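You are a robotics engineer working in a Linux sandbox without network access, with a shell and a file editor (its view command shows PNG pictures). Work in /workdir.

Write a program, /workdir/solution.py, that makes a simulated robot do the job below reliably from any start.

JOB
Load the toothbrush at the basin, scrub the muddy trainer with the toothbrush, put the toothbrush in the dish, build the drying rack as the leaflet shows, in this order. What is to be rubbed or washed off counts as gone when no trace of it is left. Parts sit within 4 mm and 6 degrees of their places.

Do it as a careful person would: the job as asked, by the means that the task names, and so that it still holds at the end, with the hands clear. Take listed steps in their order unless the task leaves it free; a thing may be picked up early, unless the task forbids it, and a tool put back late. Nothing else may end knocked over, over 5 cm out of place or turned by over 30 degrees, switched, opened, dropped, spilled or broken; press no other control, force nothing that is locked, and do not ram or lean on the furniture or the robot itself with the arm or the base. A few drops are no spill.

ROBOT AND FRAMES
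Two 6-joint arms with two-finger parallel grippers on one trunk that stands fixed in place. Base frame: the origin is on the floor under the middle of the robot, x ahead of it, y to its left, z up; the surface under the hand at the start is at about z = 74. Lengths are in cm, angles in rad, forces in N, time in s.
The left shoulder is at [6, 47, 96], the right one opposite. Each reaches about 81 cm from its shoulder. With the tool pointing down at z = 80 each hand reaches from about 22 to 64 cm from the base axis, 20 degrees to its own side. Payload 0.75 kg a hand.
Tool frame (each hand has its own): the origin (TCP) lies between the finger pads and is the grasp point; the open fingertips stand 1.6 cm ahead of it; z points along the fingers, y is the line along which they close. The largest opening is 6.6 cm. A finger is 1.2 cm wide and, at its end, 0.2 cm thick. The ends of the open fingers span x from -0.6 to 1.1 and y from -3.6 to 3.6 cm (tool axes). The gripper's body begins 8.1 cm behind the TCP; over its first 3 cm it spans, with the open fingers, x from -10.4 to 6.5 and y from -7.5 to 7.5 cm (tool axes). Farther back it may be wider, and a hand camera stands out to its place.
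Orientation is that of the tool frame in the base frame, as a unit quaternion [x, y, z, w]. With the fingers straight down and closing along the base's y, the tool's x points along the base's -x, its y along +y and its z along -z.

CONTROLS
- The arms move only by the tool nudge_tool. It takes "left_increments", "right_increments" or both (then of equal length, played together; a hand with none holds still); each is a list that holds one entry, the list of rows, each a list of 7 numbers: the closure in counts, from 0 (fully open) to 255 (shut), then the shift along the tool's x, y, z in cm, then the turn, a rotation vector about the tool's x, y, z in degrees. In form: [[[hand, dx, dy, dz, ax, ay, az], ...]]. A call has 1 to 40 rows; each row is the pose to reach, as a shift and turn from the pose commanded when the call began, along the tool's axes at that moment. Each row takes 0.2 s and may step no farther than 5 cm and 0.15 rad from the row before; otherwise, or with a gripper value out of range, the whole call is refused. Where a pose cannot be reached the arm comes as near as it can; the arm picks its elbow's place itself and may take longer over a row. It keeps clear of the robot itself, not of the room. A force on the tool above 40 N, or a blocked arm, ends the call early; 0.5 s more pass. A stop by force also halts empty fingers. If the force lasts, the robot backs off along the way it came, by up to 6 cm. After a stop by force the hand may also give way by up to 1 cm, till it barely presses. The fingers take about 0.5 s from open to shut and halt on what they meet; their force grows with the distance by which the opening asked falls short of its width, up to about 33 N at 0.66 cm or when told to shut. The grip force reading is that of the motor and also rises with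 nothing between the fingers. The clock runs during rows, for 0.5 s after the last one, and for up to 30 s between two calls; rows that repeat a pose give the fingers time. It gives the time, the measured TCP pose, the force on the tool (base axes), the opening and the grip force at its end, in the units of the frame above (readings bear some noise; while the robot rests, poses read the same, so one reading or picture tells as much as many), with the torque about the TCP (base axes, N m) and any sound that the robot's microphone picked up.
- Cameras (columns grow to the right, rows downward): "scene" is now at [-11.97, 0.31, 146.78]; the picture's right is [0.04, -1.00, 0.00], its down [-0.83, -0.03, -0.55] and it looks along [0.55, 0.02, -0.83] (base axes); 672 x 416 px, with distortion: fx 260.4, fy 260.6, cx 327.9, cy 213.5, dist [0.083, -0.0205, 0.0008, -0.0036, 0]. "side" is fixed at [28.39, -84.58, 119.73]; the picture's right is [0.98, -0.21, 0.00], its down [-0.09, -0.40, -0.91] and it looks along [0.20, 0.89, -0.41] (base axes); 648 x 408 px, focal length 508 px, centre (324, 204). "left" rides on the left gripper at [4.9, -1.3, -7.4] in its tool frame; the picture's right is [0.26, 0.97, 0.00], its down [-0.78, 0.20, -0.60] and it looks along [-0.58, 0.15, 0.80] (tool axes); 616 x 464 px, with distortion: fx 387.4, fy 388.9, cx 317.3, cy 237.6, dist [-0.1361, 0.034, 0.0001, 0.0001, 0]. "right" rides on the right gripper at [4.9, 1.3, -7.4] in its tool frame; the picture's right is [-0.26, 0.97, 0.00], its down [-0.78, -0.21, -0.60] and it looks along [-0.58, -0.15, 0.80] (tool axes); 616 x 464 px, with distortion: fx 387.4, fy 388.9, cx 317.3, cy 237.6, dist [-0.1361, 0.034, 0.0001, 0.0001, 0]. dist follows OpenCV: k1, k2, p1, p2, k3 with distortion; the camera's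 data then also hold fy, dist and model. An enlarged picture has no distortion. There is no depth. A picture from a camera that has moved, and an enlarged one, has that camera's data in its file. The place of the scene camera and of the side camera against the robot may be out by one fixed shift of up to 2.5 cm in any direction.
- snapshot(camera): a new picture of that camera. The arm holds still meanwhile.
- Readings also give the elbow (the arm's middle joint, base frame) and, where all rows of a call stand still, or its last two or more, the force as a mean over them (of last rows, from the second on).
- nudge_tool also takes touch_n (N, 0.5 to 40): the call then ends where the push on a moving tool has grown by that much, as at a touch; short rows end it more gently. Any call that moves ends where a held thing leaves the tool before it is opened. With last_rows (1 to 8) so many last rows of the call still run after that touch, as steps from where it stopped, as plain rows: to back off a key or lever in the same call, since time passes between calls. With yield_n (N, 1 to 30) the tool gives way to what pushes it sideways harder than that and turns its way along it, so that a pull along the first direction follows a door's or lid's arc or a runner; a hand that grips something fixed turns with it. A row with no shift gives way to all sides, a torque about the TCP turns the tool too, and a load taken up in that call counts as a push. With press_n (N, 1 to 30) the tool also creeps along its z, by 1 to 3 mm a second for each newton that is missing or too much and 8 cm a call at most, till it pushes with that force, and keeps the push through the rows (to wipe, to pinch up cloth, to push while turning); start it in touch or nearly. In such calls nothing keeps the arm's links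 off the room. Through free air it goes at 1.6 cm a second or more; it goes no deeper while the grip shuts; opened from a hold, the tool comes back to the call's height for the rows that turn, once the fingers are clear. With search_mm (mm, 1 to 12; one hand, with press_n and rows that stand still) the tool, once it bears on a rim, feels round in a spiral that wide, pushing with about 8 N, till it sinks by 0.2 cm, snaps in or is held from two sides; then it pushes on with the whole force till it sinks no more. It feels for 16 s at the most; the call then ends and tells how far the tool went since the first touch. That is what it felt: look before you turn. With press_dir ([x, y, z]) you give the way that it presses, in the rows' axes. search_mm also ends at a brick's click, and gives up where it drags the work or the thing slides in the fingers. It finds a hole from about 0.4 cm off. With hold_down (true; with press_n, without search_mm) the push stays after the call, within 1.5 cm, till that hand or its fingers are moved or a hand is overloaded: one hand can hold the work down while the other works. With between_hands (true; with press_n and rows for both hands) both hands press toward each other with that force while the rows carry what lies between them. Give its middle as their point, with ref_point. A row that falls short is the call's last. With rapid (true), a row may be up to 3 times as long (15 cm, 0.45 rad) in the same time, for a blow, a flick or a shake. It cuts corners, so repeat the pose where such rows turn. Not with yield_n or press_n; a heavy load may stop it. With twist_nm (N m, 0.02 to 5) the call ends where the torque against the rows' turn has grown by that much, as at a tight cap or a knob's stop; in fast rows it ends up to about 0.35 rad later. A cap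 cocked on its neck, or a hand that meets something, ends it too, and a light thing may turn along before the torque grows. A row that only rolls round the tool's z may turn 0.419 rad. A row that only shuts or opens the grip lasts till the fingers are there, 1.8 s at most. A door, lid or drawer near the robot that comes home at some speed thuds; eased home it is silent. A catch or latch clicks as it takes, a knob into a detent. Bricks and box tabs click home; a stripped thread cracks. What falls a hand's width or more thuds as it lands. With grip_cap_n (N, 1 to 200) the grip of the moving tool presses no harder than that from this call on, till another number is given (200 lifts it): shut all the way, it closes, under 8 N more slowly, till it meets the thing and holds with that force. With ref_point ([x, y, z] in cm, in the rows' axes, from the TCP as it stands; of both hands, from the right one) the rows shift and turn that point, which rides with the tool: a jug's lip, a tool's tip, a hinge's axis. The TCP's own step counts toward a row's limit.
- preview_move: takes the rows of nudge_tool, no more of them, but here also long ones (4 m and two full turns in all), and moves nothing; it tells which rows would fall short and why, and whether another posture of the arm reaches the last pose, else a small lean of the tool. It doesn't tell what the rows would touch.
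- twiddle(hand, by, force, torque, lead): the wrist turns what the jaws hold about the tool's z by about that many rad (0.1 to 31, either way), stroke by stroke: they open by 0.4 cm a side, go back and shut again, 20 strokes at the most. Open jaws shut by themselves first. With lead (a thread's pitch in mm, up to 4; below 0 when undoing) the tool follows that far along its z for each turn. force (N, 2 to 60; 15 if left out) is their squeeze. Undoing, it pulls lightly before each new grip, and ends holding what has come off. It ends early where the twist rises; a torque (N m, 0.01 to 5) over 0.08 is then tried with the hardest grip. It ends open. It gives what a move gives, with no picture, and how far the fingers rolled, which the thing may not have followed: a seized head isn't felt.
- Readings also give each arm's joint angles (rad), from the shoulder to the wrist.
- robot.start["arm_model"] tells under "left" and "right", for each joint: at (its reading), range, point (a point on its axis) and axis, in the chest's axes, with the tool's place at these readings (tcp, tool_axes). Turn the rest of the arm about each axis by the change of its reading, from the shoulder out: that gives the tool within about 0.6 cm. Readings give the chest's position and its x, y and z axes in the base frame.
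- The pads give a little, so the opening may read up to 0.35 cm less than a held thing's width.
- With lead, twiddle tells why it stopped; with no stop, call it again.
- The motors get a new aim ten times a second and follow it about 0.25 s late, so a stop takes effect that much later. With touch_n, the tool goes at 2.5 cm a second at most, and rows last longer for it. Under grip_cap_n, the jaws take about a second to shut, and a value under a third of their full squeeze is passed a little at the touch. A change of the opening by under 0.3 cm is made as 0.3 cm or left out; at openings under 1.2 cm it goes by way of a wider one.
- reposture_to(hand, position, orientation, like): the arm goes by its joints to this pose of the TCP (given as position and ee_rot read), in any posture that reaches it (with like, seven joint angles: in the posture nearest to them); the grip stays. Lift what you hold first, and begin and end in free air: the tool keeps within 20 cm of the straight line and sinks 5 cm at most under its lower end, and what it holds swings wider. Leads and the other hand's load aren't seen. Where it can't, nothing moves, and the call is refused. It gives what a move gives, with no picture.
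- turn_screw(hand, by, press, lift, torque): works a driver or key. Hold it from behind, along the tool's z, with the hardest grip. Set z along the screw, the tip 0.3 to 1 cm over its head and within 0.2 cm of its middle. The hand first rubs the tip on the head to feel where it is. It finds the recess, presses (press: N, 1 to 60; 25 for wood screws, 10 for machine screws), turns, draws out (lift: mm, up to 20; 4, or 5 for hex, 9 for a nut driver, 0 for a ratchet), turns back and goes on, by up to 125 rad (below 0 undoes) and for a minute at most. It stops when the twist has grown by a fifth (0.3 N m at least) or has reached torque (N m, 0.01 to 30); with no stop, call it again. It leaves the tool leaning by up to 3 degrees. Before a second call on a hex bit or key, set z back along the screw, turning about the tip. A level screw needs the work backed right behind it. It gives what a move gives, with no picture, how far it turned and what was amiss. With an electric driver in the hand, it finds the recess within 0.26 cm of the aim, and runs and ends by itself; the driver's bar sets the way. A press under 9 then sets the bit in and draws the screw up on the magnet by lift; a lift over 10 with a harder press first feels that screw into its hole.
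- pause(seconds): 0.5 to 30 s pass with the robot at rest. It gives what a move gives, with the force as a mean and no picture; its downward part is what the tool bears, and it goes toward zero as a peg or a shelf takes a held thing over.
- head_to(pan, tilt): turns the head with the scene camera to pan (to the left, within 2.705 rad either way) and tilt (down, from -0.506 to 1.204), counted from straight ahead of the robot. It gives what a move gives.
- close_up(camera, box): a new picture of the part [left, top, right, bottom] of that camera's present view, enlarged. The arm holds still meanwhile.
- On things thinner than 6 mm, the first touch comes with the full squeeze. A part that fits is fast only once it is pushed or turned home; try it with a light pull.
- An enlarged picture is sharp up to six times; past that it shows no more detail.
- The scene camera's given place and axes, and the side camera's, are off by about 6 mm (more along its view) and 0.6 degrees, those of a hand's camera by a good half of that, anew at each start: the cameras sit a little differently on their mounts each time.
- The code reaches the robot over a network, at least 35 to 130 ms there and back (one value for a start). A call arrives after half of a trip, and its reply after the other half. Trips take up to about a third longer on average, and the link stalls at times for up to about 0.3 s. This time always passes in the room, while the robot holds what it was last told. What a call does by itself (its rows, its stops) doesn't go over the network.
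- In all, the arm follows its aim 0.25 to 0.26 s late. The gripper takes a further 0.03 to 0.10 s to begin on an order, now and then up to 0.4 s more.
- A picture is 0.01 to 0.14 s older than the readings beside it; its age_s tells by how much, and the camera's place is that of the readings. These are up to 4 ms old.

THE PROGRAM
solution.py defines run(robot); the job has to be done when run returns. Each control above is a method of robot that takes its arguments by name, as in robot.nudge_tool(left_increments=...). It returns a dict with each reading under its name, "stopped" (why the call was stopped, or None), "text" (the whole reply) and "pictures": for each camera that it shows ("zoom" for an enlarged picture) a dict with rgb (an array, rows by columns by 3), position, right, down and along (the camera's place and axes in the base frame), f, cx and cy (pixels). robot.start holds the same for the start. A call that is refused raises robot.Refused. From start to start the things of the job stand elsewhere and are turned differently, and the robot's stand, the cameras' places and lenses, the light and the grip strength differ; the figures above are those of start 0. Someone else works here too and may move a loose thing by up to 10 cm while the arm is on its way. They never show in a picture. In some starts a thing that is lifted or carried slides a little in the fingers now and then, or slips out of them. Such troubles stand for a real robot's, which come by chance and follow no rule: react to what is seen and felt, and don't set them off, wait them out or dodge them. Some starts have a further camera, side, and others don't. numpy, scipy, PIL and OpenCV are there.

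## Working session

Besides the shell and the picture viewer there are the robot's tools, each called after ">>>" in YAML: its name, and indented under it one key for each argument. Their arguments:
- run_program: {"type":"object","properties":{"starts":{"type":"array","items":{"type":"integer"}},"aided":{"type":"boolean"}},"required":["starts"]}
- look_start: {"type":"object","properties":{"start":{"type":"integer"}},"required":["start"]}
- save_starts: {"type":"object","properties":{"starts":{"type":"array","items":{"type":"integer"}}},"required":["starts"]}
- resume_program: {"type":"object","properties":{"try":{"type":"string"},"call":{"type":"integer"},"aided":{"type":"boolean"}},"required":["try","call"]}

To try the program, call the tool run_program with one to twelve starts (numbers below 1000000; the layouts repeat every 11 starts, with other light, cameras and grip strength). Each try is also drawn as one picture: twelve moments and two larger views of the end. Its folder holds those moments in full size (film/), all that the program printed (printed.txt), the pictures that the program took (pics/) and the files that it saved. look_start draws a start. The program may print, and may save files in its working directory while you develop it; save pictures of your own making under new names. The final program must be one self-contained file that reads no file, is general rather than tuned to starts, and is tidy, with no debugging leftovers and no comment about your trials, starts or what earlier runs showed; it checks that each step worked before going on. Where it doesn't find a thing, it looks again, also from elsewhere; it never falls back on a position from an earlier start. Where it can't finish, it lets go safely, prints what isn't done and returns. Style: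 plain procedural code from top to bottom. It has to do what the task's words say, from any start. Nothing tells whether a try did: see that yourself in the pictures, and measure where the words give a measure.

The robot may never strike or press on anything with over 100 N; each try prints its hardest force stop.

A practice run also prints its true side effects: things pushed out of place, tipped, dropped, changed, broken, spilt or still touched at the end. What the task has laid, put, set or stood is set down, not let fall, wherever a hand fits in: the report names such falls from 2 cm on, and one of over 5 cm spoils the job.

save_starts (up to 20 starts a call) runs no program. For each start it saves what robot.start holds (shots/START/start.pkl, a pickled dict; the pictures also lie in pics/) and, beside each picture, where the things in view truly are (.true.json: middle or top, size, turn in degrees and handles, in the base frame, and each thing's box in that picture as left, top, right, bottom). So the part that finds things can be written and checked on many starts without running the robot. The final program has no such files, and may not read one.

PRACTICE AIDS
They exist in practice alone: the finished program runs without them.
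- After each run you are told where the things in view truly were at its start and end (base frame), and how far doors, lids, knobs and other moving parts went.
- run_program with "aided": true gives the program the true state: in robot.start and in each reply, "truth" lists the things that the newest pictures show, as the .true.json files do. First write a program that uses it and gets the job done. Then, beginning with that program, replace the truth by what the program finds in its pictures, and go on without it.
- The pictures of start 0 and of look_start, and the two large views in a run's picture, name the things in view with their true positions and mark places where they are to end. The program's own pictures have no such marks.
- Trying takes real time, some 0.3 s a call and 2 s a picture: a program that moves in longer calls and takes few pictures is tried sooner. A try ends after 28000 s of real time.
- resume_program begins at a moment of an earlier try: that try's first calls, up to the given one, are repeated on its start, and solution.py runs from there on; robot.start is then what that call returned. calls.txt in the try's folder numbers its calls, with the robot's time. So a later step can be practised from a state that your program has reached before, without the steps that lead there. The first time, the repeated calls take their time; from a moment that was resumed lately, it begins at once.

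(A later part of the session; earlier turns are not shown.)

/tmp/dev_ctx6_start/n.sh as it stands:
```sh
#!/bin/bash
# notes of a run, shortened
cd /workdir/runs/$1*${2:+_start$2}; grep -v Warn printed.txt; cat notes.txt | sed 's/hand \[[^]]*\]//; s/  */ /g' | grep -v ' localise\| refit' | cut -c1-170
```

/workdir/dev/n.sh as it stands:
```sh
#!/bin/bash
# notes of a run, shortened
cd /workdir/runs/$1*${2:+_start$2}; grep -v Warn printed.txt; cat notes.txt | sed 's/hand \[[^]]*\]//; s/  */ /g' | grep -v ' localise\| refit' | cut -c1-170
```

>>> run_program:
  starts: [12,13,14,15,16,17,18,19,20,21,22,23]
  aided: true

```text
start 12: the program ran to its end; ended at 745 s after 553 calls; force stops 0; side effects: none; picture: runs/027_start12/film.png
truly, at the start (base frame, cm): toothbrush middle [58.1, 48.1, 76.0], turned -14.0 degrees; basin middle [71.8, 30.3, 77.0], turned -158.0 degrees; muddy trainer middle [45.7, 23.5, 79.3], turned 5.0 degrees; dish top [34.8, 50.7, 74.4], turned -90.0 degrees; rack tray middle [40.0, -0.5, 75.4], turned -90.0 degrees; side frame middle [64.9, 6.9, 74.6], turned 89.0 degrees; cross rail middle [38.8, -19.5, 74.9], turned -1.0 degrees; side frame middle [66.1, -18.7, 74.6], turned 87.0 degrees; cross rail middle [41.2, -25.3, 74.9], turned 1.0 degrees; washed trainer middle [40.0, 35.5, 79.3], turned 0.0 degrees; left washed insole middle [44.9, -35.8, 75.8], turned 3.0 degrees; right washed insole middle [45.5, -47.6, 75.8], turned 3.0 degrees; dish middle [34.8, 50.7, 74.8], turned -90.0 degrees; insole ball middle [53.9, -35.5, 75.8], turned to -0.0 degrees (shut -50.0, open 65.0); brush rest middle [56.2, 48.6, 75.1], turned -104.0 degrees
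truly, at the end (base frame, cm): toothbrush middle [34.8, 50.7, 74.9], turned -180.0 degrees; basin middle [71.8, 30.3, 77.0], turned -158.0 degrees; muddy trainer middle [40.1, -5.6, 80.2], turned 1.0 degrees; dish top [34.8, 50.7, 74.4], turned -90.0 degrees; rack tray middle [40.0, -0.2, 75.4], turned -90.0 degrees; side frame middle [40.0, 13.0, 82.6], turned 90.0 degrees; cross rail middle [46.0, 0.0, 90.2], turned -90.0 degrees; side frame middle [40.2, -13.4, 82.6], turned -90.0 degrees; cross rail middle [34.1, -0.1, 90.2], turned 91.0 degrees; washed trainer middle [40.2, 5.5, 80.2], turned 1.0 degrees; left washed insole middle [35.1, 5.5, 91.0], turned 0.0 degrees; right washed insole middle [35.4, -6.1, 91.0], turned 1.0 degrees; dish middle [34.8, 50.7, 74.8], turned -90.0 degrees
truly, parts that move: insole ball turns from -50 (shut) to 65 (open) degrees: -0 at the start, -14.9 to 13.6 on the way, -14.2 at the end; insole ball turns from -50 (shut) to 65 (open) degrees: -0 at the start, -0 to -0 on the way, -0 at the end; insole toe turns from -50 (shut) to 65 (open) degrees: 0 at the start, -3.8 to 0.4 on the way, -3.1 at the end; insole ball turns from -50 (shut) to 65 (open) degrees: -0 at the start, -0 to -0 on the way, -0 at the end; insole toe turns from -50 (shut) to 65 (open) degrees: 0 at the start, 0 to 0 on the way, 0 at the end; insole toe turns from -50 (shut) to 65 (open) degrees: 0 at the start, 0 to 0 on the way, 0 at the end; insole ball turns from -50 (shut) to 65 (open) degrees: -0.4 at the start, -0.4 to -0.4 on the way, -0.4 at the end; insole ball turns from -50 (shut) to 65 (open) degrees: -14.7 at the start, -14.7 to -14.7 on the way, -14.7 at the end
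Trying again: the right arm was stopped: stopped in row 20 (right hand): the held thing left the tool; the commanded pose is now the measured one
Trying again: the left insole has slipped out of the fingers
All done.

start 13: the program ran to its end; ended at 341 s after 249 calls; force stops 0; side effects: none; picture: runs/027_start13/film.png
truly, at the start (base frame, cm): toothbrush middle [66.1, 49.8, 76.0], turned 18.0 degrees; basin middle [65.3, 29.2, 77.0], turned 82.0 degrees; muddy trainer middle [38.1, 26.1, 79.3], turned -1.0 degrees; dish top [36.4, 51.3, 74.4], turned -89.0 degrees; rack tray middle [42.3, 4.1, 75.4], turned -90.0 degrees; side frame middle [67.7, 9.7, 74.6], turned 97.0 degrees; cross rail middle [40.7, -14.8, 74.9], turned -3.0 degrees; side frame middle [66.3, -11.9, 74.6], turned 89.0 degrees; cross rail middle [40.3, -20.7, 74.9], turned 1.0 degrees; washed trainer middle [38.0, 39.0, 79.3], turned 4.0 degrees; left washed insole middle [37.9, -34.0, 75.8], turned 22.0 degrees; right washed insole middle [42.5, -44.9, 75.8], turned 22.0 degrees; dish middle [36.4, 51.3, 74.8], turned -89.0 degrees; insole ball middle [46.4, -30.7, 75.8], turned to -0.0 degrees (shut -50.0, open 65.0); insole toe middle [51.4, -29.0, 75.8], turned to 0.0 degrees (shut -50.0, open 65.0); brush rest middle [64.3, 49.2, 75.1], turned -72.0 degrees
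truly, at the end (base frame, cm): toothbrush middle [36.3, 51.3, 74.9], turned -179.0 degrees; basin middle [65.3, 29.2, 77.0], turned 82.0 degrees; muddy trainer middle [42.2, -1.4, 80.2], turned 1.0 degrees; dish top [36.4, 51.3, 74.4], turned -89.0 degrees; rack tray middle [42.3, 4.1, 75.4], turned -90.0 degrees; side frame middle [67.7, 9.7, 74.6], turned 97.0 degrees; cross rail middle [40.7, -14.8, 74.9], turned -3.0 degrees; side frame middle [42.4, -9.1, 82.6], turned -89.0 degrees; cross rail middle [40.3, -20.7, 74.9], turned 1.0 degrees; washed trainer middle [42.3, 9.9, 80.2], turned 1.0 degrees; left washed insole middle [37.9, -34.0, 75.8], turned 22.0 degrees; right washed insole middle [42.5, -44.9, 75.8], turned 22.0 degrees; dish middle [36.4, 51.3, 74.8], turned -89.0 degrees
truly, parts that move: insole ball turns from -50 (shut) to 65 (open) degrees: -0 at the start, -0 to -0 on the way, -0 at the end; insole toe turns from -50 (shut) to 65 (open) degrees: 0 at the start, 0 to 0 on the way, 0 at the end; insole toe turns from -50 (shut) to 65 (open) degrees: 0 at the start, 0 to 0 on the way, 0 at the end; insole toe turns from -50 (shut) to 65 (open) degrees: 0 at the start, 0 to 0 on the way, 0 at the end; insole ball turns from -50 (shut) to 65 (open) degrees: -0 at the start, -0 to -0 on the way, -0 at the end; insole ball turns from -50 (shut) to 65 (open) degrees: -0 at the start, -0 to -0 on the way, -0 at the end
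Trying again: no arm can bring the frame2 to its place
Trying again: no arm can bring the frame2 to its place
Trying again: no arm can bring the frame2 to its place
Trying again: no arm can bring the frame2 to its place
Trying again: no arm can bring the frame2 to its place
Trying again: no arm can bring the frame2 to its place
Trying again: no arm can bring the frame2 to its place
Trying again: no arm can bring the frame2 to its place
Trying again: no arm can bring the frame2 to its place
Trying again: no arm can bring the frame2 to its place
Trying again: no arm can bring the frame2 to its place
Trying again: no arm can bring the frame2 to its place
Not done: placing the frame2, placing the rail2, placing the rail1, placing the left insole, placing the right insole

start 14: the program ran to its end; ended at 470 s after 349 calls; force stops 0; side effects: none; picture: runs/027_start14/film.png
truly, at the start (base frame, cm): toothbrush middle [59.8, 50.1, 76.0], turned 4.0 degrees; basin middle [75.0, 34.0, 77.0], turned -52.0 degrees; muddy trainer middle [47.5, 27.0, 79.3], turned 6.0 degrees; dish top [35.9, 53.8, 74.4], turned -79.0 degrees; rack tray middle [43.0, 4.3, 75.4], turned -90.0 degrees; side frame middle [67.1, 10.4, 74.6], turned 88.0 degrees; cross rail middle [38.2, -14.2, 74.9], turned 3.0 degrees; side frame middle [67.0, -9.3, 74.6], turned 90.0 degrees; cross rail middle [42.1, -20.6, 74.9], turned 2.0 degrees; washed trainer middle [40.4, 40.5, 79.3], turned -1.0 degrees; left washed insole middle [33.1, -32.1, 75.8], turned 14.0 degrees; right washed insole middle [35.9, -43.6, 75.8], turned 14.0 degrees; insole ball middle [41.9, -30.1, 75.8], turned to -0.0 degrees (shut -50.0, open 65.0); insole toe middle [47.1, -29.2, 75.8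], turned to 0.0 degrees (shut -50.0, open 65.0)
truly, at the end (base frame, cm): toothbrush middle [35.9, 53.8, 74.9], turned 11.0 degrees; basin middle [75.0, 34.0, 77.0], turned -52.0 degrees; muddy trainer middle [43.1, -1.3, 80.2], turned -1.0 degrees; dish top [35.9, 53.8, 74.4], turned -79.0 degrees; rack tray middle [43.0, 4.3, 75.4], turned -90.0 degrees; side frame middle [67.1, 10.4, 74.6], turned 88.0 degrees; cross rail middle [38.2, -14.2, 74.9], turned 3.0 degrees; side frame middle [43.0, -8.9, 82.7], turned -90.0 degrees; cross rail middle [42.1, -20.6, 74.9], turned 2.0 degrees; washed trainer middle [43.1, 10.1, 80.2], turned 0.0 degrees; left washed insole middle [33.1, -32.1, 75.8], turned 14.0 degrees; right washed insole middle [35.9, -43.6, 75.8], turned 14.0 degrees; dish middle [35.9, 53.8, 74.8], turned -79.0 degrees; insole ball middle [44.7, -41.3, 75.8], turned to -0.0 degrees (shut -50.0, open 65.0)
truly, parts that move: insole ball turns from -50 (shut) to 65 (open) degrees: -0 at the start, -0 to -0 on the way, -0 at the end; insole toe turns from -50 (shut) to 65 (open) degrees: 0 at the start, 0 to 0 on the way, 0 at the end; insole ball turns from -50 (shut) to 65 (open) degrees: -0 at the start, -0 to -0 on the way, -0 at the end; insole ball turns from -50 (shut) to 65 (open) degrees: -0 at the start, -0 to -0 on the way, -0 at the end; insole toe turns from -50 (shut) to 65 (open) degrees: 0 at the start, 0 to 0 on the way, 0 at the end; insole toe turns from -50 (shut) to 65 (open) degrees: 0 at the start, 0 to 0 on the way, 0 at the end
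Trying again: no arm can bring the frame2 to its place
Trying again: no arm can bring the frame2 to its place
Trying again: no arm can bring the frame2 to its place
Trying again: no arm can bring the frame2 to its place
Trying again: no arm can bring the frame2 to its place
Trying again: no arm can bring the frame2 to its place
Trying again: no arm can bring the frame2 to its place
Trying again: no arm can bring the frame2 to its place
Trying again: no arm can bring the frame2 to its place
Trying again: no arm can bring the frame2 to its place
Trying again: no arm can bring the frame2 to its place
Trying again: no arm can bring the frame2 to its place
Not done: placing the frame2, placing the rail2, placing the rail1, placing the left insole, placing the right insole

start 15: the program ran to its end; ended at 724 s after 562 calls; force stops 0; side effects: none; picture: runs/027_start15/film.png
truly, at the start (base frame, cm): toothbrush middle [59.7, 52.5, 76.0], turned -1.0 degrees; basin middle [70.9, 37.2, 77.0], turned 155.0 degrees; muddy trainer middle [32.8, 31.4, 79.3], turned 11.0 degrees; dish top [30.3, 61.6, 74.4], turned -97.0 degrees; rack tray middle [35.5, 5.3, 75.4], turned -89.0 degrees; side frame middle [62.0, 15.4, 74.6], turned 102.0 degrees; cross rail middle [42.3, -45.4, 74.9], turned 172.0 degrees; side frame middle [63.5, -7.1, 74.6], turned 85.0 degrees; cross rail middle [36.3, -14.0, 74.9], turned 0.0 degrees; washed trainer middle [33.9, 45.5, 79.3], turned -1.0 degrees; left washed insole middle [31.4, -21.7, 75.8], turned -1.0 degrees; right washed insole middle [31.2, -33.5, 75.8], turned -1.0 degrees; insole ball middle [40.4, -22.0, 75.8], turned to -0.0 degrees (shut -50.0, open 65.0); insole toe middle [45.7, -22.4,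 75.8], turned to 0.0 degrees (shut -50.0, open 65.0); insole rest middle [37.8, -27.7, 74.8], turned -91.0 degrees; insole ball middle [40.3, -33.5, 75.8], turned to -0.0 degrees (shut -50.0, open 65.0)
truly, at the end (base frame, cm): toothbrush middle [30.5, 61.5, 74.9], turned 173.0 degrees; basin middle [70.9, 37.2, 77.0], turned 155.0 degrees; muddy trainer middle [35.7, -0.1, 80.2], turned 2.0 degrees; dish top [30.3, 61.6, 74.4], turned -97.0 degrees; rack tray middle [35.5, 5.3, 75.4], turned -89.0 degrees; side frame middle [35.3, 18.5, 82.6], turned 91.0 degrees; cross rail middle [29.5, 5.3, 90.2], turned 91.0 degrees; side frame middle [35.8, -7.9, 82.6], turned -89.0 degrees; cross rail middle [41.6, 5.5, 90.2], turned -89.0 degrees; washed trainer middle [35.3, 11.0, 80.2], turned 1.0 degrees; left washed insole middle [30.7, 11.1, 91.0], turned 1.0 degrees; right washed insole middle [30.9, -0.6, 91.0], turned 1.0 degrees; dish middle [30.3, 61.6, 74.8], turned -97.0 degrees
truly, parts that move: insole ball turns from -50 (shut) to 65 (open) degrees: -0 at the start, -0 to -0 on the way, -0 at the end; insole toe turns from -50 (shut) to 65 (open) degrees: 0 at the start, -3.6 to 0 on the way, -3.2 at the end; insole ball turns from -50 (shut) to 65 (open) degrees: -0 at the start, -0 to -0 on the way, -0 at the end; insole ball turns from -50 (shut) to 65 (open) degrees: -0 at the start, -15 to 7.3 on the way, -14.7 at the end; insole toe turns from -50 (shut) to 65 (open) degrees: 0 at the start, 0 to 0 on the way, 0 at the end; insole toe turns from -50 (shut) to 65 (open) degrees: 0 at the start, 0 to 0 on the way, 0 at the end; insole ball turns from -50 (shut) to 65 (open) degrees: 1.2 at the start, 1.2 to 1.2 on the way, 1.2 at the end; insole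 ball turns from -50 (shut) to 65 (open) degrees: -14.6 at the start, -14.6 to -14.6 on the way, -14.6 at the end
All done.

start 16: the program ran to its end; ended at 725 s after 497 calls; force stops 0; side effects: none; picture: runs/027_start16/film.png
truly, at the start (base frame, cm): toothbrush middle [52.9, 36.1, 76.0], turned -17.0 degrees; basin middle [72.7, 20.8, 77.0], turned -34.0 degrees; muddy trainer middle [32.5, 14.2, 79.3], turned 0.0 degrees; dish top [31.5, 37.5, 74.4], turned -90.0 degrees; rack tray middle [35.2, -10.9, 75.4], turned -87.0 degrees; side frame middle [61.4, -0.7, 74.6], turned 99.0 degrees; cross rail middle [35.4, -29.5, 74.9], turned 0.0 degrees; side frame middle [62.8, -21.1, 74.6], turned 86.0 degrees; cross rail middle [40.2, -35.6, 74.9], turned 5.0 degrees; washed trainer middle [36.4, 25.6, 79.3], turned 1.0 degrees; left washed insole middle [42.0, -45.7, 75.8], turned 8.0 degrees; right washed insole middle [43.6, -57.4, 75.8], turned 8.0 degrees; dish middle [31.5, 37.5, 74.8], turned -90.0 degrees; brush rest middle [51.0, 36.7, 75.1], turned -107.0 degrees
truly, at the end (base frame, cm): toothbrush middle [31.5, 37.5, 74.9], turned 0.0 degrees; basin middle [72.7, 20.8, 77.0], turned -34.0 degrees; muddy trainer middle [36.4, -16.3, 80.2], turned 0.0 degrees; dish top [31.5, 37.5, 74.4], turned -90.0 degrees; rack tray middle [36.4, -10.8, 75.4], turned -90.0 degrees; side frame middle [36.5, 2.4, 82.6], turned 90.0 degrees; cross rail middle [35.4, -29.5, 74.9], turned 0.0 degrees; side frame middle [36.3, -24.0, 82.6], turned -90.0 degrees; cross rail middle [40.2, -35.6, 74.9], turned 5.0 degrees; washed trainer middle [36.5, -5.1, 80.2], turned 0.0 degrees; left washed insole middle [42.0, -45.7, 75.8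], turned 8.0 degrees; right washed insole middle [43.6, -57.4, 75.8], turned 8.0 degrees; dish middle [31.5, 37.5, 74.8], turned -90.0 degrees; insole ball middle [52.6, -56.0, 75.8], turned to -0.0 degrees (shut -50.0, open 65.0); insole rest middle [49.2, -50.7, 74.8], turned -82.0 degrees; insole ball middle [50.9, -44.6, 75.8], turned to -0.0 degrees (shut -50.0, open 65.0)
truly, parts that move: insole ball turns from -50 (shut) to 65 (open) degrees: -0 at the start, -0 to -0 on the way, -0 at the end; insole ball turns from -50 (shut) to 65 (open) degrees: -0 at the start, -0 to -0 on the way, -0 at the end; insole ball turns from -50 (shut) to 65 (open) degrees: -0 at the start, -0 to -0 on the way, -0 at the end; insole toe turns from -50 (shut) to 65 (open) degrees: 0 at the start, 0 to 0 on the way, 0 at the end
Trying again: the frame2 has slipped out of the fingers
Trying again: the frame2 isn't seen where it should be
Trying again: the right arm's joints don't allow that way
Trying again: the right arm's joints don't allow that way
Trying again: the right arm's joints don't allow that way
Trying again: the right arm's joints don't allow that way
Trying again: the right arm's joints don't allow that way
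Trying again: the right arm's joints don't allow that way
Trying again: the right arm's joints don't allow that way
Trying again: the right arm's joints don't allow that way
Trying again: the right arm's joints don't allow that way
Trying again: the right arm's joints don't allow that way
Trying again: the right arm's joints don't allow that way
Trying again: the right arm's joints don't allow that way
Not done: placing the rail2, placing the rail1, placing the left insole, placing the right insole

start 17: the program ran to its end; ended at 749 s after 538 calls; force stops 0; side effects: none; picture: runs/027_start17/film.png
truly, at the start (base frame, cm): toothbrush middle [63.8, 50.6, 76.0], turned -22.0 degrees; basin middle [77.2, 32.4, 77.0], turned 102.0 degrees; muddy trainer middle [39.1, 29.2, 79.3], turned 1.0 degrees; dish top [35.5, 55.1, 74.4], turned -97.0 degrees; rack tray middle [39.4, 6.2, 75.4], turned -88.0 degrees; side frame middle [66.6, 12.4, 74.6], turned 90.0 degrees; cross rail middle [38.1, -13.6, 74.9], turned 0.0 degrees; side frame middle [66.4, -7.9, 74.6], turned 99.0 degrees; cross rail middle [38.4, -19.8, 74.9], turned -1.0 degrees; washed trainer middle [38.5, 40.8, 79.3], turned 0.0 degrees; left washed insole middle [44.4, -28.7, 75.8], turned -32.0 degrees; right washed insole middle [38.2, -38.7, 75.8], turned -32.0 degrees; dish middle [35.5, 55.1, 74.8], turned -97.0 degrees; brush rest middle [62.0, 51.4, 75.1], turned -112.0 degrees; insole ball middle [52.0, -33.6, 75.8], turned to -0.0 degrees (shut -50.0, open 65.0); insole rest middle [46.8, -37.2, 74.8], turned -122.0 degrees
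truly, at the end (base frame, cm): toothbrush middle [35.5, 55.0, 74.9], turned 174.0 degrees; basin middle [77.2, 32.4, 77.0], turned 102.0 degrees; muddy trainer middle [39.7, 0.5, 80.2], turned 2.0 degrees; dish top [35.5, 55.1, 74.4], turned -97.0 degrees; rack tray middle [39.4, 6.2, 75.4], turned -88.0 degrees; side frame middle [39.1, 19.4, 82.6], turned 92.0 degrees; cross rail middle [45.4, 6.5, 90.2], turned -88.0 degrees; side frame middle [39.8, -7.0, 82.6], turned -88.0 degrees; cross rail middle [33.4, 6.0, 90.2], turned 92.0 degrees; washed trainer middle [39.5, 11.8, 80.2], turned 3.0 degrees; left washed insole middle [34.6, 11.9, 91.0], turned 1.0 degrees; right washed insole middle [34.8, 0.4, 91.0], turned 1.0 degrees; dish middle [35.5, 55.1, 74.8], turned -97.0 degrees
truly, parts that move: insole ball turns from -50 (shut) to 65 (open) degrees: -0 at the start, -14.8 to 9.4 on the way, -14.6 at the end; insole toe turns from -50 (shut) to 65 (open) degrees: 0 at the start, -3.6 to 0.4 on the way, -3.2 at the end; insole ball turns from -50 (shut) to 65 (open) degrees: -0 at the start, -0 to -0 on the way, -0 at the end; insole ball turns from -50 (shut) to 65 (open) degrees: -0 at the start, -0 to -0 on the way, -0 at the end; insole toe turns from -50 (shut) to 65 (open) degrees: 0 at the start, 0 to 0 on the way, 0 at the end; insole toe turns from -50 (shut) to 65 (open) degrees: 0 at the start, 0 to 0 on the way, 0 at the end; insole ball turns from -50 (shut) to 65 (open) degrees: -0.2 at the start, -0.2 to -0.2 on the way, -0.2 at the end; insole ball turns from -50 (shut) to 65 (open) degrees: -14.6 at the start, -14.6 to -14.6 on the way, -14.6 at the end
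Trying again: the frame2 isn't seen where it should be
All done.

start 18: the program ran to its end; ended at 679 s after 503 calls; force stops 0; side effects: none; picture: runs/027_start18/film.png
truly, at the start (base frame, cm): toothbrush middle [55.1, 45.2, 76.0], turned 5.0 degrees; basin middle [72.6, 29.4, 77.0], turned -94.0 degrees; muddy trainer middle [34.4, 22.2, 79.3], turned -2.0 degrees; dish top [31.3, 47.2, 74.4], turned -93.0 degrees; rack tray middle [34.7, 0.0, 75.4], turned -91.0 degrees; side frame middle [60.6, 8.0, 74.6], turned 101.0 degrees; cross rail middle [36.2, -18.5, 74.9], turned 0.0 degrees; side frame middle [61.5, -16.6, 74.6], turned 86.0 degrees; cross rail middle [35.4, -23.5, 74.9], turned 0.0 degrees; washed trainer middle [40.3, 35.0, 79.3], turned -5.0 degrees; left washed insole middle [29.8, -31.4, 75.8], turned -11.0 degrees; right washed insole middle [27.6, -43.0, 75.8], turned -11.0 degrees; brush rest middle [53.2, 45.0, 75.1], turned -85.0 degrees; dish middle [31.3, 47.2, 74.8], turned -93.0 degrees; insole ball middle [38.7, -33.3, 75.8], turned to -0.0 degrees (shut -50.0, open 65.0); insole toe middle [43.8, -34.7, 75.8], turned to 0.0 degrees (shut -50.0, open 65.0)
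truly, at the end (base frame, cm): toothbrush middle [31.3, 47.1, 74.9], turned 4.0 degrees; basin middle [72.6, 29.4, 77.0], turned -94.0 degrees; muddy trainer middle [34.6, -5.6, 80.2], turned -2.0 degrees; dish top [31.3, 47.2, 74.4], turned -93.0 degrees; rack tray middle [34.7, 0.0, 75.4], turned -91.0 degrees; side frame middle [35.1, 13.2, 82.6], turned 89.0 degrees; cross rail middle [40.8, -0.1, 90.2], turned -91.0 degrees; side frame middle [34.5, -13.2, 82.6], turned -91.0 degrees; cross rail middle [28.7, 0.2, 90.2], turned 89.0 degrees; washed trainer middle [35.0, 5.8, 80.2], turned 0.0 degrees; left washed insole middle [30.2, 5.9, 91.0], turned -2.0 degrees; right washed insole middle [29.9, -5.6, 91.0], turned -1.0 degrees; dish middle [31.3, 47.2, 74.8], turned -93.0 degrees; insole rest middle [35.1, -38.5, 74.8], turned -101.0 degrees
truly, parts that move: insole ball turns from -50 (shut) to 65 (open) degrees: -0 at the start, -14.9 to 10.6 on the way, -14.7 at the end; insole toe turns from -50 (shut) to 65 (open) degrees: 0 at the start, -3.7 to 0 on the way, -3.3 at the end; insole ball turns from -50 (shut) to 65 (open) degrees: -0 at the start, -0 to 0.1 on the way, 0.1 at the end; insole toe turns from -50 (shut) to 65 (open) degrees: 0 at the start, 0 to 0 on the way, 0 at the end; insole ball turns from -50 (shut) to 65 (open) degrees: -0 at the start, -0 to -0 on the way, -0 at the end; insole toe turns from -50 (shut) to 65 (open) degrees: 0 at the start, 0 to 0 on the way, 0 at the end; insole ball turns from -50 (shut) to 65 (open) degrees: -14.6 at the start, -14.6 to -14.6 on the way, -14.6 at the end; insole ball turns from -50 (shut) to 65 (open) degrees: -14.8 at the start, -14.8 to -14.8 on the way, -14.8 at the end
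Trying again: the left trainer isn't seen where it should be
All done.

start 19: the program ran to its end; ended at 748 s after 557 calls; force stops 0; side effects: none; picture: runs/027_start19/film.png
truly, at the start (base frame, cm): toothbrush middle [62.8, 51.1, 76.0], turned 27.0 degrees; basin middle [76.1, 32.0, 77.0], turned -11.0 degrees; muddy trainer middle [42.5, 28.6, 79.3], turned -3.0 degrees; dish top [35.5, 56.2, 74.4], turned -91.0 degrees; rack tray middle [41.6, 4.0, 75.4], turned -92.0 degrees; side frame middle [67.0, 10.8, 74.6], turned 90.0 degrees; cross rail middle [41.0, -14.0, 74.9], turned 0.0 degrees; side frame middle [66.3, -11.5, 74.6], turned 89.0 degrees; cross rail middle [41.0, -19.0, 74.9], turned 0.0 degrees; washed trainer middle [40.0, 40.5, 79.3], turned 0.0 degrees; left washed insole middle [28.4, -26.7, 75.8], turned -7.0 degrees; right washed insole middle [27.0, -38.4, 75.8], turned -7.0 degrees; insole ball middle [37.4, -28.0, 75.8], turned to -0.0 degrees (shut -50.0, open 65.0); dish middle [35.5, 56.2, 74.8], turned -91.0 degrees; insole toe middle [42.6, -28.9, 75.8], turned to 0.0 degrees (shut -50.0, open 65.0); insole rest middle [34.2, -33.3, 74.8], turned -97.0 degrees
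truly, at the end (base frame, cm): toothbrush middle [35.6, 56.2, 74.9], turned 180.0 degrees; basin middle [76.1, 32.0, 77.0], turned -11.0 degrees; muddy trainer middle [41.4, -1.7, 80.2], turned -2.0 degrees; dish top [35.6, 56.2, 74.4], turned -91.0 degrees; rack tray middle [41.6, 4.0, 75.4], turned -92.0 degrees; side frame middle [42.1, 17.2, 82.6], turned 88.0 degrees; cross rail middle [47.6, 4.0, 90.2], turned 88.0 degrees; side frame middle [41.2, -9.2, 82.6], turned -92.0 degrees; cross rail middle [35.6, 4.1, 90.2], turned 88.0 degrees; washed trainer middle [41.9, 9.7, 80.2], turned -2.0 degrees; left washed insole middle [37.0, 10.1, 91.0], turned -1.0 degrees; right washed insole middle [36.7, -1.6, 91.0], turned -2.0 degrees; dish middle [35.6, 56.2, 74.8], turned -91.0 degrees
truly, parts that move: insole ball turns from -50 (shut) to 65 (open) degrees: -0 at the start, -14.9 to 2.4 on the way, -14.7 at the end; insole toe turns from -50 (shut) to 65 (open) degrees: 0 at the start, -3.7 to 0 on the way, -3.2 at the end; insole ball turns from -50 (shut) to 65 (open) degrees: -0 at the start, -0 to -0 on the way, -0 at the end; insole ball turns from -50 (shut) to 65 (open) degrees: -0 at the start, -0 to -0 on the way, -0 at the end; insole toe turns from -50 (shut) to 65 (open) degrees: 0 at the start, 0 to 0 on the way, 0 at the end; insole toe turns from -50 (shut) to 65 (open) degrees: 0 at the start, 0 to 0 on the way, 0 at the end; insole ball turns from -50 (shut) to 65 (open) degrees: 3.7 at the start, 3.7 to 3.7 on the way, 3.7 at the end; insole ball turns from -50 (shut) to 65 (open) degrees: -14.5 at the start, -14.5 to -14.5 on the way, -14.5 at the end
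Trying again: the toothbrush doesn't get there as it is held
Trying again: the toothbrush doesn't get there as it is held
All done.

start 20: the program ran to its end; ended at 652 s after 499 calls; force stops 0; side effects: none; picture: runs/027_start20/film.png
truly, at the start (base frame, cm): toothbrush middle [55.3, 46.2, 76.0], turned -17.0 degrees; basin middle [62.8, 29.5, 77.0], turned 56.0 degrees; muddy trainer middle [37.2, 22.3, 79.3], turned -3.0 degrees; dish top [30.5, 51.0, 74.4], turned -111.0 degrees; rack tray middle [37.0, -0.4, 75.4], turned -92.0 degrees; side frame middle [64.6, 6.1, 74.6], turned 93.0 degrees; cross rail middle [35.4, -19.7, 74.9], turned -1.0 degrees; side frame middle [62.2, -16.2, 74.6], turned 89.0 degrees; cross rail middle [34.7, -24.6, 74.9], turned 0.0 degrees; washed trainer middle [32.9, 34.3, 79.3], turned 1.0 degrees; left washed insole middle [30.4, -35.0, 75.8], turned -2.0 degrees; right washed insole middle [29.9, -46.8, 75.8], turned -2.0 degrees; insole ball middle [39.5, -35.5, 75.8], turned to -0.0 degrees (shut -50.0, open 65.0); insole toe middle [44.7, -36.1, 75.8], turned to 0.0 degrees (shut -50.0, open 65.0); insole rest middle [36.6, -41.2, 74.8], turned -92.0 degrees; insole ball middle [39.0, -47.0, 75.8], turned to -0.0 degrees (shut -50.0, open 65.0)
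truly, at the end (base frame, cm): toothbrush middle [30.4, 51.0, 74.9], turned -21.0 degrees; basin middle [62.8, 29.5, 77.0], turned 56.0 degrees; muddy trainer middle [36.9, -6.1, 80.2], turned -3.0 degrees; dish top [30.5, 51.0, 74.4], turned -111.0 degrees; rack tray middle [37.0, -0.5, 75.4], turned -92.0 degrees; side frame middle [37.6, 12.7, 82.6], turned 88.0 degrees; cross rail middle [43.0, -0.6, 90.2], turned -92.0 degrees; side frame middle [36.5, -13.7, 82.6], turned -92.0 degrees; cross rail middle [31.0, -0.3, 90.2], turned 88.0 degrees; washed trainer middle [37.3, 5.1, 80.2], turned -1.0 degrees; left washed insole middle [32.2, 5.5, 91.0], turned -2.0 degrees; right washed insole middle [32.0, -6.1, 91.0], turned -2.0 degrees; dish middle [30.5, 51.0, 74.8], turned -111.0 degrees; insole rest middle [36.6, -41.2, 74.8], turned -92.0 degrees; brush rest middle [53.5, 46.8, 75.1], turned -107.0 degrees
truly, parts that move: insole ball turns from -50 (shut) to 65 (open) degrees: -0 at the start, -0 to -0 on the way, -0 at the end; insole toe turns from -50 (shut) to 65 (open) degrees: 0 at the start, -3.7 to 0.6 on the way, -3.3 at the end; insole ball turns from -50 (shut) to 65 (open) degrees: -0 at the start, -0 to -0 on the way, -0 at the end; insole ball turns from -50 (shut) to 65 (open) degrees: -0 at the start, -15.1 to 11.1 on the way, -14.7 at the end; insole toe turns from -50 (shut) to 65 (open) degrees: 0 at the start, 0 to 0 on the way, 0 at the end; insole toe turns from -50 (shut) to 65 (open) degrees: 0 at the start, 0 to 0 on the way, 0 at the end; insole ball turns from -50 (shut) to 65 (open) degrees: -0.3 at the start, -0.3 to -0.3 on the way, -0.3 at the end; insole ball turns from -50 (shut) to 65 (open) degrees: -14.6 at the start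, -14.6 to -14.6 on the way, -14.6 at the end
All done.

start 21: the program ran to its end; ended at 726 s after 545 calls; force stops 0; side effects: none; picture: runs/027_start21/film.png
truly, at the start (base frame, cm): toothbrush middle [62.4, 43.5, 76.0], turned -9.0 degrees; basin middle [65.1, 30.2, 77.0], turned 80.0 degrees; muddy trainer middle [36.7, 23.4, 79.3], turned -4.0 degrees; dish top [30.5, 50.5, 74.4], turned -76.0 degrees; rack tray middle [36.2, -0.7, 75.4], turned -87.0 degrees; side frame middle [65.3, 8.4, 74.6], turned 90.0 degrees; cross rail middle [36.0, -19.0, 74.9], turned 0.0 degrees; side frame middle [61.7, -14.4, 74.6], turned 91.0 degrees; cross rail middle [37.8, -26.8, 74.9], turned 0.0 degrees; washed trainer middle [36.8, 35.8, 79.3], turned -1.0 degrees; left washed insole middle [44.5, -34.0, 75.8], turned -6.0 degrees; right washed insole middle [43.3, -45.8, 75.8], turned -6.0 degrees; dish middle [30.5, 50.5, 74.8], turned -76.0 degrees; brush rest middle [60.5, 43.8, 75.1], turned -99.0 degrees
truly, at the end (base frame, cm): toothbrush middle [30.3, 50.4, 74.9], turned 14.0 degrees; basin middle [65.1, 30.2, 77.0], turned 80.0 degrees; muddy trainer middle [36.6, -6.2, 80.2], turned 4.0 degrees; dish top [30.5, 50.5, 74.4], turned -76.0 degrees; rack tray middle [36.2, -0.7, 75.4], turned -87.0 degrees; side frame middle [35.5, 12.5, 82.6], turned 93.0 degrees; cross rail middle [42.2, -0.2, 90.2], turned -87.0 degrees; side frame middle [37.0, -13.8, 82.6], turned -87.0 degrees; cross rail middle [30.3, -0.9, 90.2], turned 93.0 degrees; washed trainer middle [36.0, 5.1, 80.2], turned 4.0 degrees; left washed insole middle [31.2, 4.9, 91.0], turned 3.0 degrees; right washed insole middle [31.8, -6.7, 91.0],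 turned 3.0 degrees; dish middle [30.5, 50.5, 74.8], turned -76.0 degrees
truly, parts that move: insole ball turns from -50 (shut) to 65 (open) degrees: -0 at the start, -14.5 to 2.8 on the way, -14.5 at the end; insole ball turns from -50 (shut) to 65 (open) degrees: -0 at the start, -0 to -0 on the way, -0 at the end; insole ball turns from -50 (shut) to 65 (open) degrees: -0 at the start, -0 to -0 on the way, -0 at the end; insole toe turns from -50 (shut) to 65 (open) degrees: 0 at the start, -3.5 to 0 on the way, -3.2 at the end; insole ball turns from -50 (shut) to 65 (open) degrees: 5.1 at the start, 5.1 to 5.1 on the way, 5.1 at the end; insole ball turns from -50 (shut) to 65 (open) degrees: -14.7 at the start, -14.7 to -14.7 on the way, -14.7 at the end; insole ball turns from -50 (shut) to 65 (open) degrees: -14.8 at the start, -14.8 to -14.8 on the way, -14.8 at the end; insole toe turns from -50 (shut) to 65 (open) degrees: -3.3 at the start, -3.3 to -3.3 on the way, -3.3 at the end
Trying again: the rail2 has slipped out of the fingers
All done.

start 22: the program ran to its end; ended at 737 s after 585 calls; force stops 0; side effects: none; picture: runs/027_start22/film.png
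truly, at the start (base frame, cm): toothbrush middle [51.9, 53.9, 76.0], turned 5.0 degrees; basin middle [67.3, 40.6, 77.0], turned -162.0 degrees; muddy trainer middle [35.5, 33.7, 79.3], turned 3.0 degrees; dish top [34.3, 61.7, 74.4], turned -88.0 degrees; rack tray middle [33.9, 10.9, 75.4], turned -89.0 degrees; side frame middle [63.0, 18.8, 74.6], turned 88.0 degrees; cross rail middle [37.3, -8.7, 74.9], turned -2.0 degrees; side frame middle [61.8, -2.9, 74.6], turned 92.0 degrees; cross rail middle [38.0, -15.4, 74.9], turned 0.0 degrees; washed trainer middle [35.0, 45.5, 79.3], turned 0.0 degrees; left washed insole middle [35.8, -23.7, 75.8], turned 1.0 degrees; right washed insole middle [36.0, -35.5, 75.8], turned 1.0 degrees; insole ball middle [44.9, -23.7, 75.8], turned to -0.0 degrees (shut -50.0, open 65.0); brush rest middle [50.0, 53.7, 75.1], turned -85.0 degrees; dish middle [34.3, 61.7, 74.8], turned -88.0 degrees; insole toe middle [50.2, -24.0, 75.8], turned to 0.0 degrees (shut -50.0, open 65.0)
truly, at the end (base frame, cm): toothbrush middle [34.3, 61.7, 74.9], turned 2.0 degrees; basin middle [67.3, 40.6, 77.0], turned -162.0 degrees; muddy trainer middle [34.0, 5.2, 80.2], turned 2.0 degrees; dish top [34.3, 61.7, 74.4], turned -88.0 degrees; rack tray middle [33.9, 10.8, 75.4], turned -88.0 degrees; side frame middle [33.6, 23.9, 82.6], turned 92.0 degrees; cross rail middle [39.9, 10.8, 90.2], turned -88.0 degrees; side frame middle [34.3, -2.4, 82.6], turned -88.0 degrees; cross rail middle [27.9, 10.7, 90.2], turned 92.0 degrees; washed trainer middle [33.9, 16.5, 80.2], turned 2.0 degrees; left washed insole middle [28.9, 16.5, 91.0], turned 1.0 degrees; right washed insole middle [29.1, 4.9, 91.0], turned 2.0 degrees; dish middle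 [34.3, 61.7, 74.8], turned -88.0 degrees; brush rest middle [50.0, 53.7, 75.1], turned -85.0 degrees
truly, parts that move: insole ball turns from -50 (shut) to 65 (open) degrees: -0 at the start, -14.9 to 7.2 on the way, -14.6 at the end; insole toe turns from -50 (shut) to 65 (open) degrees: 0 at the start, -3.6 to 0 on the way, -3.2 at the end; insole ball turns from -50 (shut) to 65 (open) degrees: -0 at the start, -0 to 1.4 on the way, 1.4 at the end; insole ball turns from -50 (shut) to 65 (open) degrees: -0 at the start, -0 to -0 on the way, -0 at the end; insole toe turns from -50 (shut) to 65 (open) degrees: 0 at the start, 0 to 0 on the way, 0 at the end; insole toe turns from -50 (shut) to 65 (open) degrees: 0 at the start, 0 to 0 on the way, 0 at the end; insole ball turns from -50 (shut) to 65 (open) degrees: -14.6 at the start, -14.6 to -14.6 on the way, -14.6 at the end; insole ball turns from -50 (shut) to 65 (open) degrees: -14.6 at the start, -14.6 to -14.6 on the way, -14.6 at the end
All done.

start 23: the program ran to its end; ended at 482 s after 379 calls; force stops 0; side effects: none; picture: runs/027_start23/film.png
truly, at the start (base frame, cm): toothbrush middle [58.1, 48.2, 76.0], turned -14.0 degrees; basin middle [71.8, 30.3, 77.0], turned -158.0 degrees; muddy trainer middle [45.7, 23.5, 79.3], turned 5.0 degrees; dish top [34.8, 50.7, 74.4], turned -90.0 degrees; rack tray middle [40.0, -0.5, 75.4], turned -89.0 degrees; side frame middle [64.9, 6.9, 74.6], turned 89.0 degrees; cross rail middle [38.8, -19.5, 74.9], turned -1.0 degrees; side frame middle [66.2, -18.7, 74.6], turned 87.0 degrees; cross rail middle [41.2, -25.3, 74.9], turned 1.0 degrees; washed trainer middle [40.0, 35.5, 79.3], turned 0.0 degrees; left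 washed insole middle [44.9, -35.8, 75.8], turned 3.0 degrees; right washed insole middle [45.5, -47.6, 75.8], turned 3.0 degrees; dish middle [34.8, 50.7, 74.8], turned -90.0 degrees; insole ball middle [53.9, -35.5, 75.8], turned to -0.0 degrees (shut -50.0, open 65.0); brush rest middle [56.2, 48.6, 75.1], turned -104.0 degrees; insole toe middle [59.2, -35.5, 75.8], turned to 0.0 degrees (shut -50.0, open 65.0)
truly, at the end (base frame, cm): toothbrush middle [34.6, 50.7, 74.9], turned 180.0 degrees; basin middle [71.8, 30.3, 77.0], turned -158.0 degrees; muddy trainer middle [39.9, -6.1, 80.2], turned 1.0 degrees; dish top [34.8, 50.7, 74.4], turned -90.0 degrees; rack tray middle [40.0, -0.5, 75.4], turned -89.0 degrees; side frame middle [39.8, 12.8, 82.6], turned 91.0 degrees; cross rail middle [45.9, -0.3, 90.2], turned -89.0 degrees; side frame middle [40.1, -13.7, 82.6], turned -89.0 degrees; cross rail middle [36.7, -18.1, 74.9], turned 1.0 degrees; washed trainer middle [39.9, 5.3, 80.2], turned 1.0 degrees; left washed insole middle [44.9, -35.8, 75.8], turned 3.0 degrees; right washed insole middle [45.5, -47.6, 75.8], turned 3.0 degrees; dish middle [34.8, 50.7, 74.8], turned -90.0 degrees
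truly, parts that move: insole ball turns from -50 (shut) to 65 (open) degrees: -0 at the start, -0 to -0 on the way, -0 at the end; insole toe turns from -50 (shut) to 65 (open) degrees: 0 at the start, 0 to 0 on the way, 0 at the end; insole ball turns from -50 (shut) to 65 (open) degrees: -0 at the start, -0 to -0 on the way, -0 at the end; insole ball turns from -50 (shut) to 65 (open) degrees: -0 at the start, -0 to -0 on the way, -0 at the end; insole toe turns from -50 (shut) to 65 (open) degrees: 0 at the start, 0 to 0 on the way, 0 at the end; insole toe turns from -50 (shut) to 65 (open) degrees: 0 at the start, 0 to 0 on the way, 0 at the end
Trying again: the rail2 isn't seen where it should be
Trying again: the rail2 is not found
Trying again: the rail2 is not found
Trying again: the rail2 is not found
Trying again: the rail2 is not found
Trying again: the rail2 is not found
Trying again: the rail2 is not found
Trying again: the rail2 is not found
Trying again: the rail2 is not found
Trying again: the rail2 is not found
Trying again: the rail2 is not found
Trying again: the rail2 is not found
Not done: placing the rail2, placing the left insole, placing the right insole
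```

```bash
cd /workdir/dev; python3 score.py 027 | cut -c1-170; echo; ./n.sh 027 16 | sed -n '/== frame2/,$p' | cut -c1-150 | grep -v "^ *[0-9]* \(at grasp\|width\)" | head -60
```

```text
027_start12 worst 0.26 n=9 mt(+0.1 +0.2 +1) wt(+0.2 +0.1 +1) sf(+0.1 -0.0 +0) sf(+0.1 -0.0 +0) cr(+0.0 +0.2 +0) cr(+0.1 +0.1 +1) li(-0.1 -0.1 +0) ri(+0.2 -0.0 +1) brush 0
027_start13 worst 46.48 n=9 mt(-0.1 +0.1 +1) wt(+0.0 +0.2 +1) sf(+25.4 -7.6 +7) sf(+0.1 +0.0 +1) cr(+4.4 -18.9 -3) cr(+4.0 -24.8 +1) li(+0.4 -43.9 +22) ri(+5.0 -43.2 +22)
027_start14 worst 45.16 n=9 mt(+0.1 +0.0 -1) wt(+0.1 +0.2 +0) sf(+24.1 -7.1 -2) sf(+0.0 +0.0 +0) cr(+1.2 -18.5 +3) cr(+5.1 -24.9 +2) li(-5.1 -42.2 +14) ri(-2.3 -42.1 +14)
027_start15 worst 0.22 n=9 mt(+0.1 +0.2 +1) wt(-0.1 +0.1 +0) sf(+0.0 +0.0 +0) sf(+0.0 -0.0 +0) cr(+0.0 +0.1 +0) cr(+0.1 +0.1 +0) li(+0.1 +0.1 +0) ri(+0.1 +0.0 +0) brush 0
027_start16 worst 45.19 n=9 mt(+0.0 +0.1 +0) wt(+0.1 +0.1 +0) sf(-0.0 +0.0 +0) sf(-0.0 -0.0 +0) cr(+5.1 -18.7 +0) cr(-2.0 -24.8 +5) li(+10.7 -40.7 +8) ri(+12.4 -40.7 +8) 
027_start17 worst 0.25 n=9 mt(+0.1 -0.1 +0) wt(+0.2 -0.0 +1) sf(+0.0 +0.0 +0) sf(+0.0 -0.0 +0) cr(+0.0 +0.1 +0) cr(-0.0 -0.0 +0) li(+0.2 +0.0 -1) ri(+0.0 +0.1 -1) brush 0
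027_start18 worst 0.27 n=9 mt(+0.0 -0.0 -1) wt(+0.2 +0.2 +1) sf(+0.1 +0.0 +0) sf(+0.1 -0.0 +0) cr(+0.1 +0.0 +0) cr(-0.0 +0.1 +0) li(+0.2 -0.0 -1) ri(+0.1 +0.1 +0) brush 0
027_start19 worst 0.20 n=9 mt(-0.0 -0.1 +0) wt(+0.1 +0.1 +0) sf(+0.0 +0.0 +0) sf(+0.0 -0.0 +0) cr(-0.0 +0.2 +0) cr(+0.0 -0.1 +0) li(-0.0 +0.1 +1) ri(+0.1 +0.1 +0) brush 0
027_start20 worst 0.25 n=9 mt(+0.1 +0.0 -1) wt(+0.1 +0.0 +1) sf(+0.0 +0.0 +0) sf(+0.0 -0.0 +0) cr(-0.0 +0.1 +0) cr(-0.0 -0.0 +0) li(-0.2 -0.0 +0) ri(+0.0 +0.0 +0) brush 0
027_start21 worst 0.24 n=9 mt(+0.1 +0.1 +1) wt(+0.1 +0.2 +1) sf(+0.1 +0.0 +0) sf(+0.1 +0.1 +0) cr(+0.0 +0.2 +0) cr(+0.1 +0.1 +0) li(+0.1 +0.1 +0) ri(+0.1 +0.1 +0) brush 0
027_start22 worst 0.18 n=9 mt(-0.0 -0.0 +0) wt(+0.2 +0.1 +0) sf(+0.0 -0.1 +0) sf(+0.0 -0.0 +0) cr(-0.0 -0.2 +0) cr(-0.0 +0.1 +0) li(-0.0 +0.0 -1) ri(-0.2 +0.0 +0) brush 0
027_start23 worst 45.11 n=9 mt(-0.2 +0.0 +0) wt(-0.0 +0.2 +0) sf(-0.0 +0.1 +0) sf(-0.0 -0.0 +0) cr(-0.1 +0.1 +0) cr(+2.5 -17.6 +0) li(+9.3 -41.2 +2) ri(+9.8 -41.3 +2) bru

 778 == frame2 off by 26.36 False [23.63 5.11 0.2 89.81 6.96 7.12]
 780 move frame2 -1.66
 780 left [-6.51 1.56 7.61] [ 0.26 -0.79 0.55] [57.14 24.12 74.6 ] [0. 0. 0. 0. 0. 0.]
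 788 look frame2 thing [-0.08 -0. 0. -0. 0. 0.2 ] 0.84 1999 #397 err [-0.01 0.07 0. ] yaw 9.2/99.0 tilt 90.0/90
 807 look frame2 thing [-1.18 0.39 0.6 1.04 -7.04 7.38] 0.84 1596 #411 err [-0.06 0.03 -0.08] yaw 16.2/-163.0 tilt 90.5/90
 809 MISHAP the frame2 has slipped out of the fingers
 815 measure tray [-0.03 0.02 -0. 0. 0. 0.08] 0.95 2964 #416
 816 measure frame2 [-0.16 1.06 -0. 0. 0. -0.42] 0.02 1912 #417 err [0.4 0.23 9. ] yaw 15.4/109.0 tilt 90.9/90
 817 search frame2 0.85 [-0.86 0.87 -9.13 -2.78 5.71 3.12]
 818 measure frame2 [-0.24 -0.18 0. 0. -0. 0.12] 0.88 1736 #418 err [-0.04 0.01 -0. ] yaw 19.1/109.0 tilt 90.0/90
 818 == frame2 off by 24.93 False [20.85 6.41 0.2 89.1 14.99 15.03]
 819 move frame2 -1.62
 819 right [-3.74 1.29 12.2 ] [ 0.5 -0.87 -0. ] [21.75 16. 74.6 ] [0. 0. 0. 0. 0. 0.]
 828 look frame2 thing [-0.1 1.03 0. -0. 0. 0.08] 0.33 2848 #421 err [-2.33 6.75 0. ] yaw 19.2/109.0 tilt 90.0/90
 828 MISHAP the frame2 isn't seen where it should be
 836 measure frame2 [-0.02 0.75 0. 0. -0. 0.07] 0.34 1736 #425 err [-2.25 6.47 -0. ] yaw 19.2/109.0 tilt 90.0/90
 837 search frame2 0.87 [ 2.47 -5.52 -0. -0. 0. -0.12]
 838 measure frame2 [-0.28 -0.11 0. 0. -0. 0.13] 0.97 1708 #426 err [-0.04 0.09 -0. ] yaw 19.1/109.0 tilt 90.0/90
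 838 == frame2 off by 27.88 False [23.05 0.78 0.2 89.1 15. 15.04]
 840 move frame2 -1.33
 840 right [-1.03 1.23 12.2 ] [ 0.64 -0.77 -0. ] [21.75 16. 74.6 ] [0. 0. 0. 0. 0. 0.]
 847 look frame2 thing [-0. 0.01 0. -0. 0. 0.04] 0.98 2637 #429 err [-0.04 0.1 -0. ] yaw 19.2/109.0 tilt 90.0/90
 853 look frame2 thing [ 0.1 -0.23 -0.03 -0.5 0.12 -0.4 ] 0.97 2398 #436 err [-0.08 0.11 0.01] yaw 19.2/42.0 tilt 89.4/90
 861 look frame2 thing [-0.03 0.09 0.16 -0.13 0.06 0.21] 0.99 3250 #439 err [-0.05 -0. -0.1 ] yaw 90.6/-25.0 tilt 89.9/91
 867 down [ 0. -0.11 -0.11 -0.27 0.15 -0.11] 0.00
 876 measure tray [ 0.01 0. -0. 0. 0. 0. ] 0.96 2965 #450
 877 measure frame2 [-0.04 0.08 -0. -0. -0. 0.14] 0.97 2116 #451 err [-0.16 -0.09 0. ] yaw 90.1/180.0 tilt 90.0/90
 877 == frame2 off by 19.77 False [-14.81 13.09 0.2 69.24 69.38 69.41]
 878 move frame2 -0.00
 878 left [ 0. 1.15 12.2 ] [ 0. -1. -0.] [36.52 2.99 74.4 ] [0. 0. 0. 0. 0. 0.]
 883 look frame2 thing [-0. 0. -0. -0. -0. -0.02] 0.98 2927 #454 err [-0.16 -0.09 0. ] yaw 90.1/180.0 tilt 90.0/90
 890 look frame2 thing [ 0.13 -0.02 -0.17 -0.05 -1.1 -0.15] 0.95 2662 #461 err [-0.15 -0.05 -0.07] yaw 90.0/120.0 tilt 88.8/90
 902 look frame2 thing [ 0.24 -0.09 0.04 0.04 -0.07 0.13] 0.88 2070 #465 err [ 0.07 -0.01 -0.03] yaw 0.3/90.0 tilt 0.2/1
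 906 look frame2 thing [ 0.08 0.02 -0. 0.06 -0.04 0. ] 0.86 2102 #468 err [ 0.12 -0.04 -0.03] yaw 0.1/90.0 tilt 0.2/1
 911 over [ 0.03 0.03 2.76 0.13 -0.03 0. ]
 915 look frame2 thing [ 0.03 -0.04 -0. -0.23 -0.14 -0.21] 0.86 1941 #476 err [ 0.11 -0.09 -0.1 ] yaw -0.2/90.0 tilt 0.5/1
 915 entered [ 0.17 -0.11 1.75 -0.16 -0.48 -0.14] 1.82
 918 down [ 0.21 -0.17 -0.06 -0.42 -0.39 0.1 ]
 928 measure tray [-0. -0. -0. 0. 0. 0.02] 0.94 2814 #483
 929 measure frame2 [ 0.03 -0.01 0. -0. 0. -0.22] 0.92 1013 #484 err [-0.07 -0. 0.05] yaw -0.2/90.0 tilt 0.0/0
 929 == frame2 off by 0.03 False [ 0.03 -0. -0. -0. -0. -0.24]
 929 saved w7 after call 484
 929 == rail2 off by 25.14 False [ -6.93 -18.71 -15.3 -0. 0. -89.36]
 932 move rail2 -0.91
 932 right [ 0.4 -4.35 1.22] [-0.26 0.55 -0.79] [ 42.52 -10.21 90.2 ] [0. 0. 0. 0. 0. 0.]
 932 MISHAP the right arm's joints don't allow that way
 934 == rail2 off by 25.14 False [ -6.93 -18.71 -15.3 -0. 0. -89.36]
 938 move rail2 -0.91
 938 right [ 0.4 -4.35 1.22] [-0.26 0.55 -0.79] [ 42.52 -10.21 90.2 ] [0. 0. 0. 0. 0. 0.]
 938 MISHAP the right arm's joints don't allow that way
 942 == rail2 off by 25.14 False [ -6.93 -18.71 -15.3 -0. 0. -89.36]
 944 move rail2 -0.91
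 944 right [ 0.4 -4.35 1.22] [-0.26 0.55 -0.79] [ 42.52 -10.21 90.2 ] [0. 0. 0. 0. 0. 0.]
 945 MISHAP the right arm's joints don't allow that way
 949 == rail2 off by 25.14 False [ -6.93 -18.71 -15.3 -0. 0. -89.36]
 951 move rail2 -0.91
 951 right [ 0.4 -4.35 1.22] [-0.26 0.55 -0.79] [ 42.52 -10.21 90.2 ] [0. 0. 0. 0. 0. 0.]
 951 MISHAP the right arm's joints don't allow that way
 953 == rail2 off by 25.14 False [ -6.93 -18.71 -15.3 -0. 0. -89.36]
 956 move rail2 -0.91
```

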